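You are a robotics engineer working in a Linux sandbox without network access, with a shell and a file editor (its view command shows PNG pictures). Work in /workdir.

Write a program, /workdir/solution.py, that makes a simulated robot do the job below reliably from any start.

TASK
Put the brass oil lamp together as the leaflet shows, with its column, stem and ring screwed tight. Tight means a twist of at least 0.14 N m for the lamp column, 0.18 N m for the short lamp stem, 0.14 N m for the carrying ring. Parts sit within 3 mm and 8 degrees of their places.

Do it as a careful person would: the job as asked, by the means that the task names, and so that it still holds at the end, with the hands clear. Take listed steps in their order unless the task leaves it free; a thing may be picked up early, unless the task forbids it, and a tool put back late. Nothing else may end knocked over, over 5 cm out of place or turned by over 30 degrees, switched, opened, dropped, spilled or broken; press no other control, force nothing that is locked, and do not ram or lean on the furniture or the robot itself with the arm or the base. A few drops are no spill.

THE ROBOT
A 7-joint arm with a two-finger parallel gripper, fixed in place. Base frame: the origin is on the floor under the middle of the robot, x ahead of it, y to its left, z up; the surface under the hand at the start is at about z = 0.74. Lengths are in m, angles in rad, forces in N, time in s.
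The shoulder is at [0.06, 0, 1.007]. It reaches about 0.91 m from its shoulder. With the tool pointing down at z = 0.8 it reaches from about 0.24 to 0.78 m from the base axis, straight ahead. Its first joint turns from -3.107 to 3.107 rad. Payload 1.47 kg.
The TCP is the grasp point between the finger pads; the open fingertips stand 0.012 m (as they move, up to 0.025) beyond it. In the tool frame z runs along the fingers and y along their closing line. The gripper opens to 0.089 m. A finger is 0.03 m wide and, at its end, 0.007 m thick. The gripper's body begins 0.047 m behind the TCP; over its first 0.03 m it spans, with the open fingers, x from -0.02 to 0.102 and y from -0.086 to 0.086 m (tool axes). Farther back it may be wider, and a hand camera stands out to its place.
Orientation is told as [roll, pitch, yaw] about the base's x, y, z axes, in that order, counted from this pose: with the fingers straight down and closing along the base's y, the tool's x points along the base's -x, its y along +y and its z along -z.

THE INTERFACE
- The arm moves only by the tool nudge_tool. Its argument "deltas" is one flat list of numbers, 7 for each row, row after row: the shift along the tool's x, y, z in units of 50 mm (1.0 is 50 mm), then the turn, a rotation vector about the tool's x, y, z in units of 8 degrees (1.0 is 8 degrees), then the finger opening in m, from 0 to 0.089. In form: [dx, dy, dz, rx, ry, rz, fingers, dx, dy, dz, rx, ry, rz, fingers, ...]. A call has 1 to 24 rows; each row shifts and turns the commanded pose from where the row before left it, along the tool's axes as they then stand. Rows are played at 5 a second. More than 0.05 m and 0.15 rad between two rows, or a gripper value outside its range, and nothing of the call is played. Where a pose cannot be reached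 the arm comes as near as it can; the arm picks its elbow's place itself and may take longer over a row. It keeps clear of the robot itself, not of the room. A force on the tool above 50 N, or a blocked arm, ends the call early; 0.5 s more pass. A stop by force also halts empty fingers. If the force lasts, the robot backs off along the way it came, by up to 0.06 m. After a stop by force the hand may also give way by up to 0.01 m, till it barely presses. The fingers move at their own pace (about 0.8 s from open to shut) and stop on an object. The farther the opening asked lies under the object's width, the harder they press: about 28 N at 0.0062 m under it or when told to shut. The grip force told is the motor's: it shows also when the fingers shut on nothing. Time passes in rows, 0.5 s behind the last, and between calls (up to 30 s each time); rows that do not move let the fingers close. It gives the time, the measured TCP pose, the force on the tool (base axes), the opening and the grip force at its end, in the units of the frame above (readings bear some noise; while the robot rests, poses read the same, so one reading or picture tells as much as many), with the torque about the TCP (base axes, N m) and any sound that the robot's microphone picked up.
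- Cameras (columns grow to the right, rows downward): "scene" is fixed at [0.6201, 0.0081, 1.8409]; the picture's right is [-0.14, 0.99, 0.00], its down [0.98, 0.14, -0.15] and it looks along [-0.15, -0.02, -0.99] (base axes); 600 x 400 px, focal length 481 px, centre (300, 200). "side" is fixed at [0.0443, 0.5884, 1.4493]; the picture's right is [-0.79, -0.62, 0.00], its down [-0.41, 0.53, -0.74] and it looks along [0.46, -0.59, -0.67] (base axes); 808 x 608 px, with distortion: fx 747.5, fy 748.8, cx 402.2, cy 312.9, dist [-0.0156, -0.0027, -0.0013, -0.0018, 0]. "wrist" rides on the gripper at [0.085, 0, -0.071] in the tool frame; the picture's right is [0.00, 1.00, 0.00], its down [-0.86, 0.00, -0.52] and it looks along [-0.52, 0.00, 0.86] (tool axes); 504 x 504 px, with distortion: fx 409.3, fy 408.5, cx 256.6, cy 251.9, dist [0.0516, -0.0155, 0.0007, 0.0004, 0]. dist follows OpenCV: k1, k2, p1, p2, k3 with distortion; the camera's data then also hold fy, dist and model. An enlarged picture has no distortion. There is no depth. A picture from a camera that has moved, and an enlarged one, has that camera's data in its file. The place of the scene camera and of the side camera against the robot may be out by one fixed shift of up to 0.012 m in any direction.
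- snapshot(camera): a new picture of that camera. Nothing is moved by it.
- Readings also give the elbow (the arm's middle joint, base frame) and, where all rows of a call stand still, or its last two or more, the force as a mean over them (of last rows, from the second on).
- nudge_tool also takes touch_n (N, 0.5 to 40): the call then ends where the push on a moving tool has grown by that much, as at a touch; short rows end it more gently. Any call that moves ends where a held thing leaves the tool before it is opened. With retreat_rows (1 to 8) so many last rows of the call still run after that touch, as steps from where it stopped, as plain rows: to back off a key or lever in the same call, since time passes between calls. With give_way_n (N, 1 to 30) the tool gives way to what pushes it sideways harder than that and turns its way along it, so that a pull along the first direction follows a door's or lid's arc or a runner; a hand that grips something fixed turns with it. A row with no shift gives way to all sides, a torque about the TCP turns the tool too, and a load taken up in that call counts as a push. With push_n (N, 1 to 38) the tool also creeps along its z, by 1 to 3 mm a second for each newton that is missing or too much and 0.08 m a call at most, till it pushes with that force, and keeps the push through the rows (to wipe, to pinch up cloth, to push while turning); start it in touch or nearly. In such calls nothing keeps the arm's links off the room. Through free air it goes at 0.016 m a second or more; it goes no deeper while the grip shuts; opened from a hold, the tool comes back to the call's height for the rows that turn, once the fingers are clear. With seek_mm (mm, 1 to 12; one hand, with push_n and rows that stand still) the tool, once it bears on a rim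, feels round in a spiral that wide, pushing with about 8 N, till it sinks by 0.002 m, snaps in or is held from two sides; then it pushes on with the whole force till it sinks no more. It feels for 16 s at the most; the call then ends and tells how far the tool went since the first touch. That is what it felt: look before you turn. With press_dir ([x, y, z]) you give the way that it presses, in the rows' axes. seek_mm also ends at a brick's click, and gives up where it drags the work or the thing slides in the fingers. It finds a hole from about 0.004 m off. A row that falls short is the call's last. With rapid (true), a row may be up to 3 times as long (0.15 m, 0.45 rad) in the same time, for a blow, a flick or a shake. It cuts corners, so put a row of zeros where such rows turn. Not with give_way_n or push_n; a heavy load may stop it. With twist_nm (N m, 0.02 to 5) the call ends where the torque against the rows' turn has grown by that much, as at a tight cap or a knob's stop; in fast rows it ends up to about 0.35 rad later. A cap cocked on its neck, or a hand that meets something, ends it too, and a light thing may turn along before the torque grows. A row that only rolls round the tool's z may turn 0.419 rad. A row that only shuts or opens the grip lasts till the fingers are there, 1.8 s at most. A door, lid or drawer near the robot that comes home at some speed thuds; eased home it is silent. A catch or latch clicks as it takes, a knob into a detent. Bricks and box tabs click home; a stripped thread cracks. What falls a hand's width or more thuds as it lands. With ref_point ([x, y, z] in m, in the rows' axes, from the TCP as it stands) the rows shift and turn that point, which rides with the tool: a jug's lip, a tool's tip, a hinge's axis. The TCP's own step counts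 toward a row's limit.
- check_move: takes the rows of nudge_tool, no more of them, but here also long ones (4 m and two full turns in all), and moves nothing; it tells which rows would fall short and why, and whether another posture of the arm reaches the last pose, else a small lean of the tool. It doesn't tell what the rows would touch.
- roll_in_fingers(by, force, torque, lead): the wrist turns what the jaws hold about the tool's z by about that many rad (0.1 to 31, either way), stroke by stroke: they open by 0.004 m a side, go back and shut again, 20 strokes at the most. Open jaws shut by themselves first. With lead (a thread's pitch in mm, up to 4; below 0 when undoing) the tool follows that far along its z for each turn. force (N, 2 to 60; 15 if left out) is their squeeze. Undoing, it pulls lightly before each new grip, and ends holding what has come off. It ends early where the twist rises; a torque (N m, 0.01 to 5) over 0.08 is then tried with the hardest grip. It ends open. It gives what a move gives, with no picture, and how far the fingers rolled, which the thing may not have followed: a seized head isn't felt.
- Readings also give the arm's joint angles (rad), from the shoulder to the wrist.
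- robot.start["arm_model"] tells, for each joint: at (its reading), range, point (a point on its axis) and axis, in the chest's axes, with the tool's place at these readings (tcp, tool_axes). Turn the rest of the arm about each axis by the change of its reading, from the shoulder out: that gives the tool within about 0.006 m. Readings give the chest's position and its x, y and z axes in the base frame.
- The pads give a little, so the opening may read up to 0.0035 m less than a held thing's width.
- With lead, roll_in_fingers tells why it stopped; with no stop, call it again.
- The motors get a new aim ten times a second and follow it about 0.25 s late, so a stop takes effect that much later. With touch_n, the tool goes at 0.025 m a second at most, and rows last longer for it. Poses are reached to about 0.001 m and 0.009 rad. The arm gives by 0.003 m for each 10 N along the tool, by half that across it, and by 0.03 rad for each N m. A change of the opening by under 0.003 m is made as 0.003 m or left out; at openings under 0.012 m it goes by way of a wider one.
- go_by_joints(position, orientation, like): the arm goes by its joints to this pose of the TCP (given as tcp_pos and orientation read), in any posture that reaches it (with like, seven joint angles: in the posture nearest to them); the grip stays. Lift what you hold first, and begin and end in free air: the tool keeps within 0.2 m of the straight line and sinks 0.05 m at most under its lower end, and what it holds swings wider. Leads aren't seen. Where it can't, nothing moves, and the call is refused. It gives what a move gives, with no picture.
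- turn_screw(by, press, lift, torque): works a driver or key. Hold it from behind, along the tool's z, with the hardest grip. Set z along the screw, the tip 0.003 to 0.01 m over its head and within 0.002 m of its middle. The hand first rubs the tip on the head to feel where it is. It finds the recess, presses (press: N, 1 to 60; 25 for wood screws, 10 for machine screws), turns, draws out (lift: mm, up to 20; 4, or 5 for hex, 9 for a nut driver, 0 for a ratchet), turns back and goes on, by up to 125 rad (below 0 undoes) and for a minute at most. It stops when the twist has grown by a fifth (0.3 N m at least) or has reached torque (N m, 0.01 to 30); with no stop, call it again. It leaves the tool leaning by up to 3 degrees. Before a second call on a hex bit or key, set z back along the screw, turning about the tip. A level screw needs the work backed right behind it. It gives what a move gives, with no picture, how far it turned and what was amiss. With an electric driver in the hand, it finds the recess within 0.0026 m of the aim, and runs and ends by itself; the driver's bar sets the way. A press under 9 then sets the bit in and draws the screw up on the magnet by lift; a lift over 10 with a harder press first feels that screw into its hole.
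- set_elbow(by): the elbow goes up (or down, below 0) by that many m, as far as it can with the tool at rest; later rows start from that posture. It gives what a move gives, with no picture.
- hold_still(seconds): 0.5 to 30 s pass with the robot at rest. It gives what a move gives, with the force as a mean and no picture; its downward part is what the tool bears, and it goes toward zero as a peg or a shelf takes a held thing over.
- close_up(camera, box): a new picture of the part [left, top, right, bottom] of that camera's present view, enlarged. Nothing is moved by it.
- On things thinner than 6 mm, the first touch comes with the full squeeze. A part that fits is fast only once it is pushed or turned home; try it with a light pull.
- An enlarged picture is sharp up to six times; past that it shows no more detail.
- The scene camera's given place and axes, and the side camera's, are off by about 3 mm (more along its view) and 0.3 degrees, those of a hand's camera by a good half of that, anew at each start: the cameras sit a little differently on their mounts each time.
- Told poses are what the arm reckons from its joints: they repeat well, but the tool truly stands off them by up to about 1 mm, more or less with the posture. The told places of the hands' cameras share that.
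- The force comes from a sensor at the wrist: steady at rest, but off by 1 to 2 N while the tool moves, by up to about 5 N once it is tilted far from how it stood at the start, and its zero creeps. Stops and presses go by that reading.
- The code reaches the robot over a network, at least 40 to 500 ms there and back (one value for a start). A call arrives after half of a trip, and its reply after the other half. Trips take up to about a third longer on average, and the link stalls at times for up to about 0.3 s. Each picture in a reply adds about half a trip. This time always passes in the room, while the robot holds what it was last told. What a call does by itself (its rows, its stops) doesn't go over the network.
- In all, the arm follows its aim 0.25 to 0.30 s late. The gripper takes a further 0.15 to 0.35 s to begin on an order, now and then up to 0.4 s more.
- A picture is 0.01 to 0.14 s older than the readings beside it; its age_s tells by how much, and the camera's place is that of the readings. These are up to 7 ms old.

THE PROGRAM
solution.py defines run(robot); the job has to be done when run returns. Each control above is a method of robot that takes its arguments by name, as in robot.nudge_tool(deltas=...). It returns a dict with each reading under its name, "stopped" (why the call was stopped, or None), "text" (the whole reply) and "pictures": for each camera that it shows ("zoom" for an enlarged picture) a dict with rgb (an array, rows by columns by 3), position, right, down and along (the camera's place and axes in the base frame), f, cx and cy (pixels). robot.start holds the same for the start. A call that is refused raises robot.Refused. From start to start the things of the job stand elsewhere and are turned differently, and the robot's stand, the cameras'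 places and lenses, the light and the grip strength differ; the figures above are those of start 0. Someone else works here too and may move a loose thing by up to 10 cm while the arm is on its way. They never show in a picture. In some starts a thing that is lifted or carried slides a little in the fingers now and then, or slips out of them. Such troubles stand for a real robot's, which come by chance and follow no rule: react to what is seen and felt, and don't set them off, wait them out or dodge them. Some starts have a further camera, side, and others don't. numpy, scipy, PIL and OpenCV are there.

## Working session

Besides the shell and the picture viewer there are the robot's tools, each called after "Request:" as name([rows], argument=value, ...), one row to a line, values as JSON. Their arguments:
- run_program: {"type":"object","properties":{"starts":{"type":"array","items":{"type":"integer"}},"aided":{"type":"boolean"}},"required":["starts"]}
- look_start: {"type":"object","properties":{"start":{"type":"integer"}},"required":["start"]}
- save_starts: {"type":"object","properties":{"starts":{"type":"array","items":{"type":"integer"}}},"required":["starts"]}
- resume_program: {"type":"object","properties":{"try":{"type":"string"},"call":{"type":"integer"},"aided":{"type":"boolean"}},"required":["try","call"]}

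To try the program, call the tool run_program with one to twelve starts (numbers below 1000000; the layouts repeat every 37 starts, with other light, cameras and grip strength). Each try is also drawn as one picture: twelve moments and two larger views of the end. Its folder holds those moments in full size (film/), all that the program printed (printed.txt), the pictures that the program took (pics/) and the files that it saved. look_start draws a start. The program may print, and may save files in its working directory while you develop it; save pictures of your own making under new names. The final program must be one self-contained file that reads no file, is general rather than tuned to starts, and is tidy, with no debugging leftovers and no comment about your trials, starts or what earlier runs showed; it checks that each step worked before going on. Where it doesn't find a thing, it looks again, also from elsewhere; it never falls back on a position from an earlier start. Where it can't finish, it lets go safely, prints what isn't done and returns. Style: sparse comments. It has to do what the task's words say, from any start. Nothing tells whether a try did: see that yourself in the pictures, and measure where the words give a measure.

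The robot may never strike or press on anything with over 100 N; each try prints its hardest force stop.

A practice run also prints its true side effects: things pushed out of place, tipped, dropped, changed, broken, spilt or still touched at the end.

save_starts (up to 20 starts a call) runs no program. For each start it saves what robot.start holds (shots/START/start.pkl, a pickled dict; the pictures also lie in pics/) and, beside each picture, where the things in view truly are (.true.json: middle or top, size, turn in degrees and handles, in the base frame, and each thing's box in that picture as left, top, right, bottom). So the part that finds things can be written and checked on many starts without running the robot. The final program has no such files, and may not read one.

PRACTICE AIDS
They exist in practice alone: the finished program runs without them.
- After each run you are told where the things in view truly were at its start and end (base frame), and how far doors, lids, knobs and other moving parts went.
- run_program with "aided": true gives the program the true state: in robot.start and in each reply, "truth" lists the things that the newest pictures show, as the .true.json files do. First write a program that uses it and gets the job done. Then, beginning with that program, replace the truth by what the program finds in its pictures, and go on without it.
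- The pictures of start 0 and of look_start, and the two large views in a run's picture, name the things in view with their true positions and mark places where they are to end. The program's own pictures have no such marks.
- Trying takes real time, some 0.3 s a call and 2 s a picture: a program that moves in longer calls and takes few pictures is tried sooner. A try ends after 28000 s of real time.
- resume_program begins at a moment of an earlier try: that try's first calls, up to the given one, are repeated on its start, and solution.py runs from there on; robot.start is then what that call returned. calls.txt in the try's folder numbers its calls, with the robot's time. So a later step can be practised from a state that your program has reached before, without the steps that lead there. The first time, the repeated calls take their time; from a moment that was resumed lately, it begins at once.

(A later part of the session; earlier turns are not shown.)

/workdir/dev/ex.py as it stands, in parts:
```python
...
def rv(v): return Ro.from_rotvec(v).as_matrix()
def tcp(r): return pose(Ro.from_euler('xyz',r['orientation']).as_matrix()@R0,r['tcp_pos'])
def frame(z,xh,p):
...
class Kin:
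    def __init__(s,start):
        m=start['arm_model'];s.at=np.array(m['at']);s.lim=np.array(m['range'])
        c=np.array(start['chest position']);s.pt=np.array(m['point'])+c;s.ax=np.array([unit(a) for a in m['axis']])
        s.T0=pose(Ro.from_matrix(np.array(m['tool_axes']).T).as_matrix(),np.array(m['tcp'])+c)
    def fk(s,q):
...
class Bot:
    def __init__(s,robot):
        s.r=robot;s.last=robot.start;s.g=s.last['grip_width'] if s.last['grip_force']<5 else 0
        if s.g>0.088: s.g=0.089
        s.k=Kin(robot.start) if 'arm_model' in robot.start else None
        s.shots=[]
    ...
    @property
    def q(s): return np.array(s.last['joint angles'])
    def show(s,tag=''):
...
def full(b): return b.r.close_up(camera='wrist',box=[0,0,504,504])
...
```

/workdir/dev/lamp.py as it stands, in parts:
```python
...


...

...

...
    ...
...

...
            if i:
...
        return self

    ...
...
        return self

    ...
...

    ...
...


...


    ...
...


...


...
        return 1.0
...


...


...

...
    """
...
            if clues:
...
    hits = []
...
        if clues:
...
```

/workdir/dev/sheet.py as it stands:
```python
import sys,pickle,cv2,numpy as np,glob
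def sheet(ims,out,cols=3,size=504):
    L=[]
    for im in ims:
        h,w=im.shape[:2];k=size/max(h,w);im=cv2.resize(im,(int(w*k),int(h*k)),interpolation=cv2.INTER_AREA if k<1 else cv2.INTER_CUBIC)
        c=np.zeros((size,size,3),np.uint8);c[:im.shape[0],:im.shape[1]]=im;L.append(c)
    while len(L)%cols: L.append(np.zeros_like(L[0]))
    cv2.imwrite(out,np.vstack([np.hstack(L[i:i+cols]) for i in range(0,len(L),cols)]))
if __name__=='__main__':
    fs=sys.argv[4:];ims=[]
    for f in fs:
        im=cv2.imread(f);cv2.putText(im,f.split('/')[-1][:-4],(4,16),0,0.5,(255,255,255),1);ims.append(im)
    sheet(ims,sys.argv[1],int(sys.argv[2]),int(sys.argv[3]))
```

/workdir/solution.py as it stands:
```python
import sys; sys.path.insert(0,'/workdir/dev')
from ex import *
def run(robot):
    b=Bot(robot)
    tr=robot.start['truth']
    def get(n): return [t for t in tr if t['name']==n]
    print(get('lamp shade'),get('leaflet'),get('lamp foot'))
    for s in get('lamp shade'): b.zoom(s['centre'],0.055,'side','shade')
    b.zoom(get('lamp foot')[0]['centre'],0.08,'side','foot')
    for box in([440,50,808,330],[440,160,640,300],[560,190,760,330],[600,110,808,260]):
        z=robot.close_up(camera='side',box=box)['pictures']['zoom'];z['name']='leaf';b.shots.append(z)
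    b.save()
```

```bash
mkdir -p /workdir/src; cd /workdir; cat > src/a_geom.py <<'E'
"""Assembles the brass oil lamp: finds the parts, fits them in the leaflet's order and screws them tight."""
import itertools

import cv2
import numpy as np
from scipy.spatial import ConvexHull, cKDTree
from scipy.spatial.transform import Rotation

MM = 0.001
DEG = np.pi / 180
TABLE = 0.74
X, Y, Z = np.eye(3)
DOWN = np.diag([-1.0, 1.0, -1.0, 1.0])


class Setback(Exception):
    """A step did not work."""


# ---------------------------------------------------------------- poses

def unit(v):
    v = np.asarray(v, float)
    return v / (np.linalg.norm(v, axis=-1, keepdims=True) + 1e-12)


def pose(R=np.eye(3), p=(0, 0, 0)):
    T = np.eye(4)
    T[:3, :3], T[:3, 3] = R, p
    return T


def shift(p):
    return pose(p=p)


def turn(v):
    return pose(cv2.Rodrigues(np.asarray(v, float))[0])


def rotvec(T):
    return Rotation.from_matrix(T[..., :3, :3]).as_rotvec()


def inverse(T):
    return pose(T[:3, :3].T, -T[:3, :3].T @ T[:3, 3])


def apply(T, points):
    return np.asarray(points) @ T[:3, :3].T + T[:3, 3]


def frame(z, x_hint, p):
    z = unit(z)
    x = unit(x_hint - np.dot(x_hint, z) * z)
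    return pose(np.c_[x, np.cross(z, x), z], p)


def about(point, motion):
    return shift(point) @ motion @ shift(-np.asarray(point))


def heading(v):
    return np.arctan2(v[1], v[0])


def level(angle):
    return np.array([np.cos(angle), np.sin(angle), 0.0])


def wrap(angle, period=2 * np.pi):
    return (angle + period / 2) % period - period / 2


def circle(n):
    return np.arange(n) * 2 * np.pi / n


# ---------------------------------------------------------------- shapes

class Shape:
    """Convex pieces for masks, rays and clearance, and edge samples for fitting. Built in mm."""

    def __init__(self, colour='brass', step=1.0, grain=3.0):
        self.colour, self.step, self.grain = colour, step, grain
        self.pieces, self.samples = [], []

    def edge(self, at, points, tangent, face_a, face_b, sharp):
        R = at[:3, :3].T
        vectors = [np.broadcast_to(v, points.shape) @ R for v in (tangent, face_a, face_b)]
        self.samples.append(np.c_[apply(at, points) * MM, np.hstack(vectors), np.full(len(points), sharp)])

    def stations(self, a, b):
        n = max(1, int(np.linalg.norm(b - a) / self.step))
        return a + (np.arange(n)[:, None] + 0.5) / n * (b - a)

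    def lathe(self, profile, at=np.eye(4), creases=True, solid=True):
        """A body of revolution; the profile (r, z) runs with the solid on its left."""
        def swept(v, angles):
            return np.c_[v[0] * np.cos(angles), v[0] * np.sin(angles), np.full(len(angles), v[1])]

        profile = np.array(profile, float)
        runs = unit(np.diff(profile, axis=0))
        faces = runs[:, ::-1] * [1, -1]
        for i, (a, b) in enumerate(zip(profile, profile[1:])):
            if i:
                angles = circle(int(2 * np.pi * a[0] / self.step) + 4)
                bend = np.arcsin(np.clip(runs[i] @ -faces[i - 1], -1, 1))
                sharp = np.sign(bend) * (1 + (creases and abs(bend) > 0.6))
                self.edge(at, swept(a, angles), swept((1, 0), angles + np.pi / 2),
                          swept(faces[i - 1], angles), swept(faces[i], angles), sharp)
            if b[1] != a[1]:
                angles, half = circle(48), np.pi / 48
                for p in self.stations(a, b):
                    self.edge(at, swept(p, angles), swept(runs[i], angles),
                              swept(faces[i], angles - half), swept(faces[i], angles + half), 1)
            if solid and b[1] > a[1]:
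                angles = circle(12 if max(a[0], b[0]) < 10 else 24)
                self.pieces.append(apply(at, np.r_[swept(a, angles), swept(b, angles)]) * MM)
        return self

    def rod(self, a, b, radius):
        a, b = np.array(a, float), np.array(b, float)
        at = frame(b - a, unit([1, 2, 3]), a)
        return self.lathe([(radius, 0), (radius, np.linalg.norm(b - a))], at)

    def prism(self, outline, low, high, at=np.eye(4), hole=False):
        """An outline (x, y), counter-clockwise, drawn out along z; a hole only has its top rim."""
        corners = np.c_[outline, np.zeros(len(outline))]
        runs = unit(np.roll(corners, -1, 0) - corners)
        faces = np.cross(runs, Z) * (-1 if hole else 1)
        for i, a in enumerate(corners):
            along = self.stations(a, corners[(i + 1) % len(corners)])
            self.edge(at, along + high * Z, runs[i], faces[i], Z, 2)
            if not hole:
                self.edge(at, along + low * Z, runs[i], faces[i], -Z, 2)
                self.edge(at, self.stations(a + low * Z, a + high * Z), Z, faces[i - 1], faces[i], 2)
        if not hole:
            self.pieces.append(apply(at, np.r_[corners + low * Z, corners + high * Z]) * MM)
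        return self

    def box(self, xs, ys, zs, at=np.eye(4), hole=False):
        return self.prism([(xs[0], ys[0]), (xs[1], ys[0]), (xs[1], ys[1]), (xs[0], ys[1])], *zs, at, hole)

    def done(self):
        hulls = [ConvexHull(piece) for piece in self.pieces]
        planes = [np.unique(hull.equations.round(6), axis=0) for hull in hulls]
        self.planes = np.vstack(planes)
        self.firsts = np.cumsum([0] + [len(p) for p in planes[:-1]])
        self.corners = np.vstack(self.pieces)
        self.centre = (self.corners.min(0) + self.corners.max(0)) / 2
        self.radius = np.linalg.norm(self.corners - self.centre, axis=1).max()
        self.samples = np.vstack(self.samples)
        self.samples = self.samples[self.depth(self.samples[:, :3]) < 0.2 * MM]
        points = [self.corners]
        for a, b, c in np.vstack([hull.points[hull.simplices] for hull in hulls]):
            n = int(max(map(np.linalg.norm, (b - a, c - a, c - b))) / (self.grain * MM)) + 1
            i, j = np.tril_indices(n + 1)
            points.append(a + np.outer(i - j, b - a) / n + np.outer(j, c - a) / n)
        points = np.vstack(points)
        points = points[np.unique(np.round(points / (self.grain * MM)), axis=0, return_index=True)[1]]
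        self.points = points[self.depth(points) < 1.0 * MM]
        return self

    def depth(self, points):
        """How deep points lie inside the shape."""
        gaps = points @ self.planes[:, :3].T + self.planes[:, 3]
        return -np.maximum.reduceat(gaps, self.firsts, axis=1).min(1)

    def hides(self, points, eye):
        gaps = points @ self.planes[:, :3].T + self.planes[:, 3] + 0.15 * MM
        slopes = (eye - points) @ self.planes[:, :3].T + 1e-12
        crossings = -gaps / slopes
        enter = np.maximum.reduceat(np.where(slopes < 0, crossings, 0), self.firsts, axis=1)
        leave = np.minimum.reduceat(np.where(slopes > 0, crossings, 1), self.firsts, axis=1)
        return (np.maximum(enter, 0) < np.minimum(leave, 1)).any(1)

    def outline(self, eye):
        """Edge samples facing the eye: points, normals across the line of sight, and which are silhouette."""
        s = self.samples
        sight = eye - s[:, :3]
        a, b = (sight * s[:, 6:9]).sum(1) > 0, (sight * s[:, 9:12]).sum(1) > 0
        rim = (a != b) & (s[:, 12] > 0)
        keep = rim | (a & b & (abs(s[:, 12]) == 2))
        s, sight, rim = s[keep], unit(sight[keep]), rim[keep]
        across = np.cross(s[:, 3:6], sight)
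        keep = np.linalg.norm(across, axis=1) > 0.35
        across = unit(across) * np.sign((across * (s[:, 6:9] + s[:, 9:12])).sum(1))[:, None]
        return s[keep, :3], across[keep], rim[keep]


UPRIGHT = turn(90 * DEG * X)
BEAK, SLOT, CUP_TOP, SLOT_TOP = 78.0, 66.0, 36.0, 36.0


def font_shape():
    s = Shape().lathe([(0, 0), (14, 0), (27, 5), (36, 14), (40, 26), (40, 34), (37, 34), (37, 30)])
    s.lathe([(8, 30), (8, 34), (4.5, 34), (4.5, 30)])
    for angle in circle(4) + 45 * DEG:
        u = level(angle)
        s.rod(34 * u + 18 * Z, 66 * u + 8 * Z, 5).rod(66 * u + 8 * Z, BEAK * u + 16 * Z, 5)
        s.lathe([(5, 14), (8.5, 20), (8.5, CUP_TOP), (5.2, CUP_TOP), (5.2, 30)], shift(BEAK * u))
    for at in (np.eye(4), turn(np.pi * Z)):
        s.box((38, SLOT - 6), (-3, 3), (20, 26), at).box((SLOT - 6, SLOT + 6), (-9.5, 9.5), (14, SLOT_TOP), at)
        s.box((SLOT - 3, SLOT + 3), (-6.5, 6.5), (14, SLOT_TOP), at, hole=True)
    return s.done()


def ring_shape():
    s = Shape().lathe([(4, 3), (4, 0), (11, 0), (11, 15), (7, 21), (0, 21)])
    at = shift(43 * Z) @ UPRIGHT
    section = [(20 + 4 * np.cos(a), 4 * np.sin(a)) for a in np.arange(18) * np.pi / 8]
    s.lathe(section, at, creases=False, solid=False)
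    for angle in circle(16):
        ends = [r * level(angle + side) + z * Z for side in (0, np.pi / 8) for r, z in section[:16:2]]
        s.pieces.append(apply(at, ends) * MM)
    return s.done()


def shade_shape():
    s = Shape().box((-6, 6), (-2.5, 2.5), (0, 34))
    s.prism([(7, 30), (19, 38), (27, 53), (28, 86), (14, 87), (-14, 87), (-28, 86), (-27, 53), (-19, 38), (-7, 30)],
            -1, 1, UPRIGHT)
    return s.prism([(14, 87), (0, 95), (-14, 87), (0, 80)], -1, 1, UPRIGHT).done()


def block_shape(length, width, height, pegs=()):
    s = Shape('wood', 4.0, 5.0).box((-length / 2, length / 2), (-width / 2, width / 2), (0, height))
    for x in pegs:
        s.rod((x, 0, height), (x, 0, 23), 3.5)
    return s.done()


def leaflet_shape():
    """Its origin is the middle of its front edge, and x points behind it."""
    s = Shape('paper', 10.0, 10.0).box((0, 3), (-210, 210), (0, 297), turn(27 * DEG * Y) @ shift(1.5 * Z))
    return s.box((10, 193), (-210, 210), (0, 3)).done()


SHAPES = {
    'foot': Shape(step=2.0, grain=5.0).lathe(
        [(0, 0), (74, 0), (74, 3), (50, 12), (26, 22), (18, 26), (18, 32), (4, 32), (4, 43), (3, 44), (0, 44)]).done(),
    'column': Shape().lathe(
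        [(4, 3), (4, 0), (15, 0), (15, 16), (10.5, 19.5), (16, 28), (17.5, 33), (15.5, 41), (10, 52), (16, 57),
         (16, 62), (4, 62), (4, 125), (3, 126), (0, 126)]).done(),
    'font': font_shape(),
    'lid': Shape().lathe([(0, 0), (41, 0), (41, 2), (12, 8), (12, 20), (4.5, 20), (4.5, 17)]).done(),
    'stem': Shape().lathe(
        [(4, 3), (4, 0), (12.5, 0), (12.5, 15.3), (9.3, 18.5), (13.5, 26.5), (11.7, 35), (8, 43), (11, 47), (11, 51),
         (4, 51), (4, 61), (3, 62), (0, 62)]).done(),
    'ring': ring_shape(),
    'wick holder': Shape(step=0.6, grain=2.0).lathe(
        [(0, 0), (3, 0), (4, 1), (4, 11), (7.5, 11), (7.5, 23), (3.2, 26), (3.2, 34), (2.2, 37), (0, 37)]).done(),
    'shade': shade_shape(),
    'shade block': block_shape(140, 50, 22),
    'peg board': block_shape(220, 60, 12, (-75, 0, 75)),
    'wick block': block_shape(170, 44, 19),
    'leaflet': leaflet_shape(),
}


class Thing:
    def __init__(self, kind, T):
        self.kind, self.shape, self.T = kind, SHAPES[kind], T
        self.fitted = False

    @property
    def centre(self):
        return apply(self.T, self.shape.centre)

    @property
    def points(self):
        return apply(self.T, self.shape.points)

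    @property
    def upright(self):
        return self.T[2, 2] > 0.95


# ---------------------------------------------------------------- the hand's shape

def fingertip(width):
    """How far the fingertips stand beyond the TCP at this opening."""
    return np.interp(width / MM, [0, 15, 30, 50, 70, 89], [24, 25, 24.5, 22.5, 18.5, 12]) * MM


def hand_boxes(width):
    """The hand as boxes (x, y and z limits) in the tool frame; the first four are the fingers."""
    h, t = width / MM / 2, fingertip(width) / MM
    finger = [(-15, 15, h, h + 7, t - 40, t), (-9, 9, h, h + 13, t - 45, t - 9), (-14, 14, h + 2, h + 18, t - 60, t - 40),
              (-8, 8, h, h + 32, t - 75, t - 55), (-8, 8, h, h + 52, t - 100, t - 64)]
    boxes = [box for a, b, c, d, e, f in finger for box in ((a, b, c, d, e, f), (a, b, -d, -c, e, f))]
    boxes += [(-27, 27, -52, 52, -90, -47), (-40, 40, -53, 53, -180, -80), (-59, -30, -20, 20, -121, -78),
              (71, 111, -16, 16, -102, -61), (30, 82, -12, 12, -132, -83), (-44, 44, -56, 44, -290, -180)]
    return np.array(boxes, float).reshape(-1, 3, 2) * MM


BOX_CORNERS = np.array(list(itertools.product((0, 1), repeat=3)))


def box_corners(boxes):
    return boxes[:, np.arange(3), BOX_CORNERS]


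def box_distance(boxes, points):
    """The least distance of any point from any box; below zero inside one."""
    if not len(points):
        return 1.0
    out = np.maximum(boxes[:, None, :, 0] - points, points - boxes[:, None, :, 1])
    return (np.linalg.norm(np.maximum(out, 0), axis=2) + np.minimum(out.max(2), 0)).min()


E
cat > src/b_vision.py <<'E'
# ---------------------------------------------------------------- pictures

class Picture:
    def __init__(self, rgb, C, f, cx, cy, seen=None):
        self.rgb, self.C, self.f, self.middle = rgb, C, f, np.array([cx, cy]) - 0.5
        self.seen = np.ones(rgb.shape[:2], np.uint8) if seen is None else seen
        self.tool = None
        self.blurred = {}

    @property
    def eye(self):
        return self.C[:3, 3]

    def project(self, points):
        v = (np.asarray(points) - self.eye) @ self.C[:3, :3]
        return np.clip(self.middle + self.f * v[..., :2] / np.maximum(v[..., 2:], 0.01), -2e4, 2e4)

    def on_plane(self, pixels, height):
        v = (np.asarray(pixels, float) - self.middle) / self.f
        ray = v @ self.C[:3, :2].T + self.C[:3, 2]
        return self.eye + ray * (height - self.eye[2]) / np.minimum(ray[..., 2:], -0.2)

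    def shows(self, points):
        u, v = np.round(self.project(points)).astype(int).T
        h, w = self.seen.shape
        return (u > 1) & (u < w - 2) & (v > 1) & (v < h - 2) & (self.seen[v.clip(0, h - 1), u.clip(0, w - 1)] > 0)

    def mask(self, pieces, T=np.eye(4)):
        mask = np.zeros(self.seen.shape, np.uint8)
        for piece in pieces:
            fill(mask, self.project(apply(T, piece)))
        return mask

    def blank(self, pieces, T=np.eye(4), border=2):
        self.seen[grow(self.mask(pieces, T), border) > 0] = 0

    def smooth(self, sigma):
        sigma = round(2 * sigma) / 2
        if sigma not in self.blurred:
            self.blurred[sigma] = cv2.GaussianBlur(self.rgb.astype(np.float32), (0, 0), max(sigma, 0.7))
        return self.blurred[sigma]


def fill(mask, pixels):
    cv2.fillConvexPoly(mask, cv2.convexHull(np.round(pixels * 8).astype(np.int32)), 1, shift=3)


def disc(radius):
    return cv2.getStructuringElement(cv2.MORPH_ELLIPSE, (2 * radius + 1, 2 * radius + 1))


def grow(mask, radius):
    return cv2.dilate(mask, disc(radius))


def ramp(value, low, high):
    return np.clip((value - low) / (high - low), 0, 1)


def likeness(rgb, colour):
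    """From 0 to 1: how much each pixel looks like this material."""
    r, g, b = np.moveaxis(np.asarray(rgb, np.float32), -1, 0)
    yellow = (r + g - 2 * b) / (r + g + 2 * b + 12)
    red = (r - g) / (r + g + 12)
    if colour == 'brass':
        return ramp(yellow + 0.3 * np.maximum(0.17 - red, 0) * (yellow > 0.2), 0.38, 0.54)
    if colour == 'wood':
        return ramp(yellow, 0.08, 0.18) * ramp(-yellow, -0.54, -0.42) * ramp(red, 0.0, 0.06)
    if colour == 'table':
        return ramp(-red, 0.03, 0.09) * ramp(-yellow, -0.3, -0.2)
    return ramp(np.minimum(r, b), 70, 105) * ramp(-abs(yellow), -0.2, -0.12) * ramp(red, -0.09, -0.05)


# ---------------------------------------------------------------- fitting edges

def edge_clues(pic, thing, others, reach):
    """Sample points of a thing's edges, their normals, and the picture's steps across them within reach."""
    points, across, rim = thing.shape.outline(apply(inverse(thing.T), pic.eye))
    points, across = apply(thing.T, points), across @ thing.T[:3, :3].T
    keep = np.flatnonzero(pic.shows(points))
    keep = keep[::len(keep) // 450 + 1]
    for other in [thing] + others:
        if len(keep):
            back = inverse(other.T)
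            probe = points[keep] + 0.2 * MM * across[keep] * rim[keep, None]
            keep = keep[~other.shape.hides(apply(back, probe), apply(back, pic.eye))]
    if len(keep) < 8:
        return None
    points, across, rim = points[keep], across[keep], rim[keep]
    pixel = np.median((points - pic.eye) @ pic.C[:3, 2]) / pic.f
    step = max(reach / 16, 0.6 * pixel)
    n = int(reach / step) + 6
    offsets = np.arange(-n, n + 1) * step
    uv = pic.project(points[:, None] + offsets[:, None] * across[:, None]).astype(np.float32)
    strip = cv2.remap(pic.smooth(0.7 * step / pixel), uv, None, cv2.INTER_LINEAR, borderMode=cv2.BORDER_REPLICATE)
    seen = cv2.remap(pic.seen, uv, None, cv2.INTER_NEAREST)
    slope = np.linalg.norm(strip[:, 2:] - strip[:, :-2], axis=2)
    before, slope, after = slope[:, 2:-4], slope[:, 3:-3], slope[:, 4:-2]
    peak = (slope > before) & (slope >= after) & (seen[:, 4:-4] > 0)
    places = offsets[4:-4] + step * 0.5 * (after - before) / np.maximum(2 * slope - before - after, 1e-3) * peak
    like = likeness(strip, thing.shape.colour)
    drop = like[:, :-8] - like[:, 8:]
    contrast = slope / (np.linalg.norm(strip[:, 4:-4], axis=2) + 40)
    strength = contrast ** 2 / (contrast ** 2 + 0.07 ** 2)
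    strength *= peak * np.where(rim[:, None], np.clip(0.3 + 0.7 * drop, 0.03, 1), 0.3)
    return points, across, rim, places, strength, pixel


def twist_rows(points, across, centre, axes):
    return np.c_[across @ axes, np.cross(points - centre, across) @ axes]


def moved(T, twist, centre, axes):
    return shift(axes @ twist[:3]) @ about(centre, turn(axes @ twist[3:])) @ T


def fit(pics, thing, slack, others=(), reach=5 * MM, axes=np.eye(3), lens=None):
    """Moves a thing onto its edges in the pictures; gives the share of its outline that they bear out.

    slack is how far it may be off along and about the axes. With lens, the same for the hand camera's
    mount, the pictures' cameras are corrected too.
    """
    others = [o for o in others if o is not thing and np.linalg.norm(o.centre - thing.centre) < 0.15 + o.shape.radius]
    prior = 1 / np.square(np.r_[slack, [] if lens is None else lens])
    total = np.zeros(len(prior))
    for span in [max(reach / 1.7 ** i, 0.9 * MM) for i in range(int(np.log(reach / MM) / np.log(1.7)) + 3)]:
        centre, views = thing.centre, []
        for pic in pics:
            clues = edge_clues(pic, thing, others, span)
            if clues:
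                rows = twist_rows(*clues[:2], centre, axes)
                if lens is not None:
                    rows = np.c_[rows, -twist_rows(*clues[:2], pic.eye, pic.C[:3, :3])]
                views.append((rows, *clues[2:]))
        if not views:
            return 0.0
        change = np.zeros(len(prior))
        for narrow in (0.5, 0.5, 0.4, 0.4, 0.3, 0.3, 0.25, 0.25):
            H, g = np.diag(prior), -prior * total
            for rows, rim, places, strength, pixel in views:
                sigma = max(narrow * span, 0.8 * pixel)
                pull = strength * np.exp(-0.5 * ((places - (rows @ change)[:, None]) / sigma) ** 2)
                mass = pull.sum(1) + 1e-9
                weight = mass / (mass + 0.15) * min(1, 60 / len(rows)) / sigma ** 2
                H = H + (rows.T * weight) @ rows
                g = g + rows.T @ (weight * (pull * places).sum(1) / mass)
            change = np.linalg.solve(H, g)
        total += change
        thing.T = moved(thing.T, change, centre, axes)
        if lens is not None:
            for pic in pics:
                pic.C = pic.C @ shift(change[6:9]) @ turn(change[9:])
    return support(pics, thing, others)


def support(pics, thing, others=()):
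    """The share of a thing's visible silhouette that lies on a step in the pictures."""
    hits = []
    for pic in pics:
        clues = edge_clues(pic, thing, [o for o in others if o is not thing], 1.5 * MM)
        if clues:
            _, _, rim, places, strength, pixel = clues
            near = abs(places) < max(0.5 * MM * thing.shape.step ** 0.7, 1.2 * pixel)
            hits.extend(ramp((strength * near).max(1), 0.03, 0.2)[rim])
    return float(np.mean(hits)) if len(hits) > 15 else 0.0


E
cat > dev/build.py <<'E'
import glob,sys
src=''.join(open(f).read() for f in sorted(glob.glob('/workdir/src/*.py')))
open('/workdir/dev/lamp.py','w').write(src)
if len(sys.argv)>1:
    extra='' if sys.argv[1]=='final' else '\n'+open(sys.argv[1]).read()
    open('/workdir/solution.py','w').write(src.rstrip()+'\n'+extra)
E
cat > dev/viz.py <<'E'
import sys;sys.path.insert(0,'/workdir/dev')
import pickle,time,numpy as np,cv2
import lamp as L
from lamp import *
from sheet import sheet
np.set_printoptions(precision=4,suppress=True,linewidth=170)
def topic(z):
    p=Picture(z['rgb'],pose(np.c_[z['right'],z['down'],z['along']],z['position']),z['f'],z['cx'],z['cy']);p.tool=z.get('T');return p
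def draw(pic,things,k=1,others=(),gain=1.3):
    im=(255*(pic.rgb[:,:,::-1]/255.)**(1/gain)).astype(np.uint8)
    im[pic.seen==0]=im[pic.seen==0]//2+np.array([60,0,0],np.uint8)
    im=cv2.resize(im,None,fx=k,fy=k,interpolation=cv2.INTER_CUBIC)
    for t in things:
        c=edge_clues(pic,t,[o for o in list(things)+list(others) if o is not t],1.5*MM)
        if not c: continue
        for u,r in zip(pic.project(c[0]),c[2]):
            u=(u+0.5)*k-0.5
            cv2.circle(im,(int(u[0]*8),int(u[1]*8)),7,(255,0,255) if r else (255,255,0),-1,cv2.LINE_AA,3)
    return im
E
python3 dev/build.py; cd dev; time python3 -c "
from lamp import *
for k,s in SHAPES.items(): print(k,len(s.pieces),len(s.planes),len(s.samples),len(s.points))"
```

```text
foot 7 158 2755 2473
column 10 236 7302 1586
font 25 366 16903 4682
lid 3 78 2776 1734
stem 9 210 3772 834
ring 18 212 3998 663
wick holder 6 84 3462 451
shade 3 24 724 496
shade block 1 6 208 866
peg board 4 48 580 1327
wick block 1 6 228 882
leaflet 2 12 532 2670
real	0m1.120s
user	0m1.540s
sys	0m0.197s
```

```bash
cd /workdir; cat > src/d_arm.py <<'E'
# ---------------------------------------------------------------- kinematics and clearance

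class Chain:
    """The arm's kinematics, for many postures at once."""

    def __init__(self, start):
        model, chest = start['arm_model'], np.array(start['chest position'])
        self.rest, self.pivots, self.axes = np.array(model['at']), chest + model['point'], unit(model['axis'])
        self.low, self.high = (np.array(model['range']) + [0.12, -0.12]).T
        self.tool = pose(Rotation.from_matrix(np.transpose(model['tool_axes'])).as_matrix(), chest + model['tcp'])
        self.cross = np.array([np.cross(np.eye(3), axis) for axis in self.axes])
        self.shoulder = self.pivots[0]

    def forward(self, Q):
        Q = np.atleast_2d(Q) - self.rest
        R, t = np.eye(3), np.zeros((len(Q), 3))
        axes, pivots = np.empty((2, len(Q), 7, 3))
        for i, K in enumerate(self.cross):
            axes[:, i], pivots[:, i] = R @ self.axes[i], R @ self.pivots[i] + t
            R = R @ (np.eye(3) + np.sin(Q[:, i, None, None]) * K + (1 - np.cos(Q[:, i, None, None])) * (K @ K))
            t = pivots[:, i] - R @ self.pivots[i]
        T = np.tile(np.eye(4), (len(Q), 1, 1))
        T[:, :3, :3], T[:, :3, 3] = R @ self.tool[:3, :3], R @ self.tool[:3, 3] + t
        return T, axes, pivots

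    def solve(self, goals, Q, steps=30):
        """Postures near Q for these poses, and which of them get there."""
        goals, Q = np.asarray(goals), np.array(Q, float)
        error, live = np.ones(len(Q)), np.arange(len(Q))
        for _ in range(steps):
            T, axes, pivots = self.forward(Q[live])
            miss = np.c_[goals[live, :3, 3] - T[:, :3, 3],
                         0.3 * rotvec(goals[live, :3, :3] @ T[:, :3, :3].transpose(0, 2, 1))]
            error[live] = np.linalg.norm(miss, axis=1)
            free = np.where((Q[live] <= self.low) | (Q[live] >= self.high), 0.2, 1.0)
            J = np.concatenate([np.cross(axes, T[:, None, :3, 3] - pivots), 0.3 * axes], 2) * free[..., None]
            d = (J @ np.linalg.solve(J.transpose(0, 2, 1) @ J + 4e-4 * np.eye(6), miss[..., None]))[..., 0] * free
            Q[live] = np.clip(Q[live] + d / np.maximum(1, abs(d).max(1, keepdims=True) / 0.45), self.low, self.high)
            live = live[error[live] > 0.3 * MM]
            if not len(live):
                break
        return Q, error < 1.0 * MM

    def strain(self, Q):
        stretched, folded = np.maximum(Q[:, 3] - 2.2, 0), np.maximum(0.6 - Q[:, 3], 0)
        limits = np.maximum(0.3 - np.minimum(Q - self.low, self.high - Q), 0).sum(1)
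        return 0.7 * abs(Q[:, 2]) + 0.25 * abs(Q[:, 4]) + 4 * stretched + 3 * folded + 4 * limits

    def near_enough(self, goals):
        out = goals[:, :3, 3] - 0.247 * goals[:, :3, 2] - self.shoulder
        along = (out * goals[:, :3, 2]).sum(1)
        return np.hypot(along, np.sqrt(np.maximum((out * out).sum(1) - along ** 2, 0)) - 0.076) < 0.645

    def postures(self, goals):
        """The easiest posture for each pose and its cost, which is infinite out of reach."""
        goals = np.asarray(goals)
        best, cost = np.zeros((len(goals), 7)), np.full(len(goals), np.inf)
        near = np.flatnonzero(self.near_enough(goals))
        if len(near):
            seeds = np.array([(0, 0.1, 0, 1.5, q5, q6, 0) for q5, q6 in ((0, 1.2), (1.3, 1.2), (-1.3, 1.2), (0, -0.6))])
            wanted, Q = np.repeat(goals[near], len(seeds), 0), np.tile(seeds, (len(near), 1))
            Q[:, 0] = heading((wanted[:, :3, 3] - 0.2 * wanted[:, :3, 2] - self.shoulder).T)
            gap = self.forward(Q)[0][:, :3, :3].transpose(0, 2, 1) @ wanted[:, :3, :3]
            Q[:, 6] = np.arctan2(gap[:, 1, 0] - gap[:, 0, 1], gap[:, 0, 0] + gap[:, 1, 1])
            Q, reached = self.solve(wanted, Q)
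            costs = np.where(reached & (Q[:, 3] < 2.55), self.strain(Q), np.inf).reshape(len(near), -1)
            best[near] = Q.reshape(len(near), -1, 7)[np.arange(len(near)), costs.argmin(1)]
            cost[near] = costs.min(1)
        return best, cost

    def links(self, Q):
        """Centres of balls, 0.06 m in radius, that cover the arm from the elbow to the wrist."""
        pivots = self.forward(Q)[2]
        share = np.linspace(0, 1, 7)[:, None]
        return np.concatenate([pivots[:, 2:3], pivots[:, 3:4] * (1 - share) + pivots[:, 4:5] * share], 1)


def post(x, y, radius, top):
    return np.array([(x + radius * np.cos(a), y + radius * np.sin(a), z)
                     for a in circle(16) for z in np.arange(TABLE, top, 0.025)])


STAND = np.r_[post(0.06, 0, 0.08, 1.09), post(-0.10, 0.17, 0.05, 1.5)]


class Obstacles:
    """The table, the robot's own stand, these things, and the wall behind the leaflet."""

    def __init__(self, things):
        self.points = np.vstack([STAND] + [thing.points for thing in things])
        self.tree = cKDTree(self.points)
        self.walls = [inverse(thing.T)[0] for thing in things if thing.kind == 'leaflet']

    def room_gap(self, points):
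        return min([points[:, 2].min() - TABLE] + [0.17 - (points @ w[:3] + w[3]).max() for w in self.walls])

    def hand_gap(self, T, boxes, limit=0.02):
        corners = box_corners(boxes).reshape(-1, 3)
        near = self.points[np.abs(self.points - apply(T, (0.02, 0, -0.13))).max(1) < 0.21]
        near = apply(inverse(T), near)
        near = near[((near > corners.min(0) - limit) & (near < corners.max(0) + limit)).all(1)]
        return min(limit, self.room_gap(apply(T, corners)), box_distance(boxes, near))

    def gap(self, points, limit=0.02):
        return min(limit, self.room_gap(points), self.tree.query(points, distance_upper_bound=limit)[0].min())

    def arm_gap(self, links):
        return self.gap(links.reshape(-1, 3), 0.1) - 0.06


# ---------------------------------------------------------------- moving

OPEN = 0.089


class Arm:
    def __init__(self, robot, things):
        self.robot, self.things = robot, things
        self.reply = robot.start
        self.chain = Chain(robot.start)
        self.opening = min(self.reply['grip_width'], OPEN)
        self.held, self.hold = None, None
        self.mount = inverse(self.T) @ camera_pose(robot.start['pictures']['wrist'])
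        self.lens = np.eye(4)
        self.cameras = robot.start['pictures']

    @property
    def T(self):
        return pose(Rotation.from_euler('xyz', self.reply['orientation']).as_matrix(), self.reply['tcp_pos']) @ DOWN

    @property
    def q(self):
        return np.array(self.reply['joint angles'])

    @property
    def width(self):
        return self.reply['grip_width']

    def note(self, reply):
        self.reply = reply
        if self.held:
            self.held.T = self.T @ self.hold
        return reply['stopped']

    def obstacles(self, *left_out):
        return Obstacles([t for t in self.things if t is not self.held and t not in left_out])

    def play(self, rows, **options):
        """Plays rows (shift in m, turn in rad); gives why they were stopped, if they were."""
        rows = [[*np.divide(row[:3], 0.05), *np.divide(row[3:], 8 * DEG), self.opening] for row in rows]
        for part in np.array_split(np.array(rows), (len(rows) + 23) // 24):
            stopped = self.note(self.robot.nudge_tool(deltas=part.ravel().tolist(), **options))
            if stopped:
                return stopped
        return None

    def move(self, goal, step=0.02, rest=1, **options):
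        start = self.T
        way, spin = goal[:3, 3] - start[:3, 3], rotvec(inverse(start) @ goal)
        n = int(max(np.linalg.norm(way) / step, np.linalg.norm(spin) / 0.1)) + 1
        rows = [np.r_[way @ (start @ turn(spin * i / n))[:3, :3], spin] / n for i in range(n)]
        return self.play(rows + [np.zeros(6)] * rest, **options)

    def slide(self, way, **options):
        return self.move(shift(way) @ self.T, **options)

    def fingers(self, opening):
        self.opening = float(np.clip(opening, 0, OPEN))
        self.play([np.zeros(6)] * 2)

    def path_gap(self, a, b, obstacles):
        """The least clearance at each stage of the straight way between two postures."""
        boxes = hand_boxes(self.width)
        coarse = self.chain.forward(np.linspace(a, b, 12))[0] @ np.array([[0, 0, 0.06, 1], [0.11, 0, -0.08, 1]]).T
        length = np.linalg.norm(np.diff(coarse, axis=0), axis=1).sum(0).max()
        Q = np.linspace(a, b, int(length / 0.015) + 2)
        load = apply(self.hold, self.held.shape.points[::4]) if self.held else None
        for T, links in zip(self.chain.forward(Q)[0], self.chain.links(Q)):
            gap = min(obstacles.hand_gap(T, boxes), obstacles.arm_gap(links))
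            yield gap if load is None else min(gap, obstacles.gap(apply(T, load)))

    def route(self, goal):
        obstacles, start = self.obstacles(), self.q
        ends = [next(self.path_gap(q, q, obstacles)) for q in (start, goal)]
        margin = min(0.018, min(ends) - 1.5 * MM)
        raised = [0.12, 0.25, 0.45, 0.7]
        lift, middle = -np.eye(7)[1], (start + goal) / 2
        routes = [[]] + [via for h in raised for via in ([middle + h * lift], [start + h * lift, goal + h * lift])]
        noise = np.random.default_rng(0).normal(0, 0.3, (40, 3, 7)) * [[0.3], [1], [0.3]]
        routes += [list([start, middle, goal] + n + 0.4 * lift) for n in noise]
        for vias in routes:
            stops = [start] + [np.clip(q, self.chain.low, self.chain.high) for q in vias] + [goal]
            if all(gap >= margin for a, b in zip(stops, stops[1:]) for gap in self.path_gap(a, b, obstacles)):
                return stops[1:]
        raise Setback('no free way for the arm')

    def swing(self, q, T=None):
        """Goes by the joints, in stretches so short that the tool keeps near a straight line."""
        path = self.chain.forward(np.linspace(self.q, q, 15))[0][:, :3, 3]
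        bow = np.linalg.norm(path - np.linspace(path[0], path[-1], 15), axis=1).max()
        if bow > 0.15 or path[:, 2].min() < min(path[0, 2], path[-1, 2]) - 0.035:
            self.swing((self.q + q) / 2)
            return self.swing(q, T)
        T = self.chain.forward(q)[0][0] if T is None else T
        angles = Rotation.from_matrix((T @ DOWN)[:3, :3]).as_euler('xyz')
        try:
            reply = self.robot.go_by_joints(position=T[:3, 3].tolist(), orientation=angles.tolist(), like=q.tolist())
        except self.robot.Refused as refusal:
            raise Setback(f'the arm refused a move: {refusal}')
        if self.note(reply):
            raise Setback(f'the arm was stopped on its way: {reply["stopped"]}')

    def travel(self, q, T=None):
        stops = self.route(q)
        for via in stops[:-1]:
            self.swing(via)
        self.swing(q, T)

    def reachable(self, goals, costs, batch=120):
        """Yields index and posture of the poses that the arm reaches, the cheapest first."""
        goals, costs = np.asarray(goals), np.asarray(costs, float)
        order = [i for i in np.argsort(costs, kind='stable') if np.isfinite(costs[i])]
        order = np.array(order, int)[self.chain.near_enough(goals[order])]
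        waiting = []
        for first in range(0, len(order), batch):
            chosen = order[first:first + batch]
            Q, strain = self.chain.postures(goals[chosen])
            total = costs[chosen] + strain + 0.08 * abs(Q - self.q).sum(1)
            waiting = sorted(waiting + [w for w in zip(total, chosen, Q) if np.isfinite(w[0])], key=lambda w: w[0])
            bound = costs[order[first + batch]] + 0.6 if first + batch < len(order) else np.inf
            while waiting and waiting[0][0] <= bound:
                yield waiting.pop(0)[1:]

    def go_to_one(self, goals, costs, margin=0.018, test=None):
        """Travels to the best of these poses that is free."""
        obstacles, tries = self.obstacles(), 0
        for i, q in self.reachable(goals, costs):
            if next(self.path_gap(q, q, obstacles)) >= margin and (test is None or test(goals[i])):
                try:
                    self.travel(q, goals[i])
                    return i
                except Setback:
                    tries += 1
                    if tries > 4:
                        raise
        raise Setback('no free pose in reach')

    def shoot(self, camera, box):
        shot = self.robot.close_up(camera=camera, box=[int(v) for v in box])['pictures']['zoom']
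        return Picture(shot['rgb'], camera_pose(shot), shot['f'], shot['cx'], shot['cy'])

    def picture(self, point=None, radius=None):
        """A picture from the hand, enlarged to this radius round the point."""
        camera = self.cameras['wrist']
        size = min(camera['rgb'].shape[:2])
        corner, side = np.zeros(2), size
        if point is not None:
            v = apply(inverse(self.T @ self.mount), point)
            side = int(np.clip(2 * camera['f'] * radius / max(v[2], 0.05), size / 5, size))
            middle = [camera['cx'], camera['cy']] + camera['f'] * v[:2] / max(v[2], 0.05)
            corner = np.clip(middle - side / 2, 0, size - side).astype(int)
        pic = self.shoot('wrist', [*corner, *(corner + side)])
        pic.C = self.T @ self.lens @ inverse(self.T) @ pic.C
        pic.tool = self.T
        boxes = hand_boxes(self.width + 1.5 * MM * bool(self.held))
        pic.blank(box_corners(boxes[:8]), self.T, int(0.008 * pic.f) + 1)
        return pic

    def look(self, point, distance, sight=-Z, **options):
        """Brings the hand's camera to look at a point, as nearly along this direction as it can."""
        goals, costs = [], []
        directions = [-Z] + [np.sin(a) * level(b) - np.cos(a) * Z for a in np.array([15, 30, 45, 60]) * DEG
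                             for b in circle(12)]
        for direction, roll, nearer in itertools.product(directions, circle(12), (1.0, 0.8)):
            eye = frame(direction, level(roll), point - direction * distance * nearer)
            goals.append(eye @ inverse(self.mount))
            costs.append(2.5 * np.arccos(np.clip(direction @ sight, -1, 1)) + 3 * (1 - nearer))
        self.go_to_one(goals, costs, **options)


def camera_pose(shot):
    return frame(shot['along'], np.asarray(shot['right']), shot['position'])


E
cat > dev/collect.py <<'E'
import pickle
NAMES={'lamp foot':'foot','four-beaked oil font':'font','font lid':'lid','lamp column':'column','short lamp stem':'stem','carrying ring':'ring','lamp shade':'shade'}
def run(robot):
    things=[];arm=Arm(robot,things);out={'scene':[],'looks':[],'cal':[],'start':{k:v for k,v in robot.start.items() if k!='pictures'}}
    truth=list(robot.start['truth'])
    def scene():
        pics=[]
        for box in ([0,0,300,200],[300,0,600,200],[0,200,300,400],[300,200,600,400]):
            r=robot.close_up(camera='scene',box=box);pics.append(r['pictures']['zoom'])
            for x in r['truth']:
                if not any(y['name']==x['name'] and y['centre']==x['centre'] for y in truth): truth.append(x)
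        out['scene'].append((arm.q,arm.T,pics))
    scene()
    arm.slide([0,0,1.12-arm.T[2,3]],step=0.04)
    for a in (1.3,-1.3):
        T=frame(-Z,level(a),arm.chain.shoulder*[1,1,0]+0.36*level(a)+1.12*Z)
        arm.go_to_one([T],[0]);print(arm.reply['time_s'],arm.q);scene()
    get=lambda n:[np.array(x['centre']) for x in truth if x['name']==n]
    foot=get('lamp foot')[0];font=get('four-beaked oil font')[0]
    things.append(Thing('foot',shift([*foot[:2],TABLE])))
    for c in get('lamp shade'): things.append(Thing('font',shift([*c[:2],0.81])))
    lf=[x for x in truth if x['name']=='leaflet']
    if lf:
        a=np.radians(lf[0]['yaw']+90);things.append(Thing('leaflet',shift(np.array([*lf[0]['centre'][:2],TABLE])-0.0965*level(a))@turn(a*Z)))
    def raw(p): return dict(rgb=p.rgb,C=p.C,f=p.f,middle=p.middle,seen=p.seen,tool=p.tool)
    for h in (0.83,0.93):
        out_=unit((foot-arm.chain.shoulder)*[1,1,0])
        goals=[frame(-Z*np.cos(t)+out_*np.sin(t),out_,[*foot[:2],0.77])@shift((0.77-h)*Z) for t in np.arange(0,40,5)*DEG]
        arm.go_to_one(goals,np.arange(8.))
        for q7 in ((-2.1,0,2.1) if h<0.9 else (2.1,0,-2.1)):
            q=arm.q;d=q7-q[6];q[6]=q7;arm.swing(q,arm.T@turn(d*Z))
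            out['cal'].append(raw(arm.picture(foot,0.085)));print(arm.reply['time_s'],arm.q,arm.T[:3,3])
    todo=[x for x in truth if x['name'] in NAMES or x['name']=='wick holder']
    todo.sort(key=lambda x:heading(x['centre']))
    for x in todo:
        c=np.array(x['centre']);k=NAMES.get(x['name'],x['name']);pics=[]
        out_=unit((c-arm.chain.shoulder)*[1,1,0])
        for sight,d in ((-Z,0.26),(unit(out_+0.6*np.cross(Z,out_)-Z),0.19)):
            try: arm.look(c,d,sight)
            except Setback as e: print(k,e);continue
            if d>0.2: pics.append(raw(arm.picture()))
            pics.append(raw(arm.picture(c,SHAPES[k].radius+0.015)))
        print(k,arm.reply['time_s'],arm.q)
        out['looks'].append((k,x,pics))
    out['truth']=truth
    pickle.dump(out,open('data.pkl','wb'))
E
python3 dev/build.py dev/collect.py
```

```text
(no output)
```

Request:
run_program(starts=[0,4], aided=true)

```text
start 0: the program crashed; ended at 6 s after 10 calls; force stops 0; side effects: none; picture: runs/016_start0/film.png
truly, at the start (base frame, m): lamp foot middle [0.471, -0.073, 0.762], turned -82.0 degrees; four-beaked oil font middle [0.404, 0.13, 0.758], turned 153.0 degrees; wick holder middle [0.425, 0.27, 0.758], turned -57.0 degrees; wick holder middle [0.636, -0.009, 0.758], turned 161.0 degrees; wick holder middle [0.62, 0.044, 0.758], turned 42.0 degrees; wick holder middle [0.595, -0.015, 0.758], turned -99.0 degrees; font lid middle [0.452, 0.348, 0.75], turned -162.0 degrees; lamp shade middle [0.455, -0.234, 0.793], turned -62.0 degrees; lamp shade middle [0.497, -0.313, 0.793], turned -62.0 degrees; lamp column middle [0.629, -0.176, 0.755], turned 49.0 degrees; short lamp stem middle [0.588, -0.454, 0.754], turned -133.0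 degrees; carrying ring middle [0.342, -0.364, 0.748], turned 68.0 degrees; wick block middle [0.59, 0.23, 0.749], turned -90.0 degrees; leaflet middle [0.849, 0.042, 0.873], turned -91.0 degrees; shade block middle [0.476, -0.273, 0.751], turned -62.0 degrees; peg board middle [0.621, -0.302, 0.751], turned -82.0 degrees
truly, at the end (base frame, m): lamp foot middle [0.471, -0.073, 0.762], turned -82.0 degrees; four-beaked oil font middle [0.404, 0.13, 0.758], turned 153.0 degrees; wick holder middle [0.425, 0.27, 0.758], turned -57.0 degrees; wick holder middle [0.636, -0.009, 0.758], turned 161.0 degrees; wick holder middle [0.62, 0.044, 0.758], turned 42.0 degrees; wick holder middle [0.595, -0.015, 0.758], turned -99.0 degrees; font lid middle [0.452, 0.348, 0.75], turned -162.0 degrees; lamp shade middle [0.455, -0.234, 0.793], turned -62.0 degrees; lamp shade middle [0.497, -0.313, 0.793], turned -62.0 degrees; lamp column middle [0.629, -0.176, 0.755], turned 49.0 degrees; short lamp stem middle [0.588, -0.454, 0.754], turned -133.0 degrees; carrying ring middle [0.342, -0.364, 0.748], turned 68.0 degrees
5.7 [ 1.286 -0.386  0.012  1.983  0.003  1.543 -0.002]
Traceback (most recent call last):
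  File "solution.py", line 779, in run
    arm.go_to_one([T],[0]);print(arm.reply['time_s'],arm.q);scene()
    ~~~~~~~~~~~~~^^^^^^^^^
  File "solution.py", line 725, in go_to_one
    raise Setback('no free pose in reach')
<run_path>.Setback: no free pose in reach

start 4: the program crashed; ended at 8 s after 10 calls; force stops 0; side effects: none; picture: runs/016_start4/film.png
truly, at the start (base frame, m): lamp foot middle [0.614, 0.256, 0.762], turned -32.0 degrees; four-beaked oil font middle [0.246, 0.464, 0.758], turned -112.0 degrees; wick holder middle [0.433, 0.346, 0.758], turned -28.0 degrees; wick holder middle [0.531, 0.339, 0.758], turned -17.0 degrees; wick holder middle [0.574, 0.493, 0.758], turned -119.0 degrees; wick holder middle [0.494, 0.406, 0.758], turned 36.0 degrees; font lid middle [0.37, 0.256, 0.75], turned 68.0 degrees; lamp shade middle [0.604, 0.059, 0.793], turned -40.0 degrees; lamp shade middle [0.673, 0.002, 0.793], turned -40.0 degrees; lamp column middle [0.787, 0.135, 0.767], turned 29.0 degrees; short lamp stem middle [0.769, 0.052, 0.754], turned 12.0 degrees; carrying ring middle [0.857, 0.235, 0.748], turned -177.0 degrees
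truly, at the end (base frame, m): lamp foot middle [0.614, 0.256, 0.762], turned -32.0 degrees; four-beaked oil font middle [0.246, 0.464, 0.758], turned -112.0 degrees; wick holder middle [0.433, 0.346, 0.758], turned -28.0 degrees; wick holder middle [0.531, 0.339, 0.758], turned -17.0 degrees; wick holder middle [0.574, 0.493, 0.758], turned -119.0 degrees; wick holder middle [0.494, 0.406, 0.758], turned 36.0 degrees; font lid middle [0.37, 0.256, 0.75], turned 68.0 degrees; lamp shade middle [0.604, 0.059, 0.793], turned -40.0 degrees; lamp shade middle [0.673, 0.002, 0.793], turned -40.0 degrees; lamp column middle [0.787, 0.135, 0.767], turned 29.0 degrees; short lamp stem middle [0.769, 0.052, 0.754], turned 12.0 degrees; carrying ring middle [0.857, 0.235, 0.748], turned -177.0 degrees
6.7 [ 1.25  -0.38   0.04   1.977  0.012  1.546 -0.016]
Traceback (most recent call last):
  File "solution.py", line 779, in run
    arm.go_to_one([T],[0]);print(arm.reply['time_s'],arm.q);scene()
    ~~~~~~~~~~~~~^^^^^^^^^
  File "solution.py", line 725, in go_to_one
    raise Setback('no free pose in reach')
<run_path>.Setback: no free pose in reach
```

```bash
ls /workdir/runs
```

```text
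002_start0
003_start1
004_start0
005_start0
006_start0
007_start0
008_start0
009_start0
010_start0
011_start0
012_start0
013_start0
014_start0
015_start4
016_start0
016_start4
```

```bash
cd /workdir; python3 - <<'E'
import sys;sys.path.insert(0,'dev')
from viz import *
ims=[]
for s in range(20):
    z=pickle.load(open(f'shots/{s}/start.pkl','rb'))['pictures']['scene'];p=topic(z)
    im=cv2.resize((255*(z['rgb'][:,:,::-1]/255.)**0.6).astype(np.uint8),None,fx=2,fy=2,interpolation=cv2.INTER_CUBIC)
    for h in np.arange(0.74,1.5,0.05):
        u=p.project([-0.10,0.17,h])*2;cv2.circle(im,(int(u[0]),int(u[1])),2,(0,0,255),-1)
    u=(p.project([-0.02,0.05,0.9])*2).astype(int)
    im=np.pad(im,((400,400),(400,400),(0,0)))[u[1]+200:u[1]+600,u[0]+200:u[0]+600].copy()
    cv2.putText(im,str(s),(5,390),0,0.8,(0,255,255),2);ims.append(im)
sheet(ims,'view/a.png',5,330)
E
```

```text
(no output)
```

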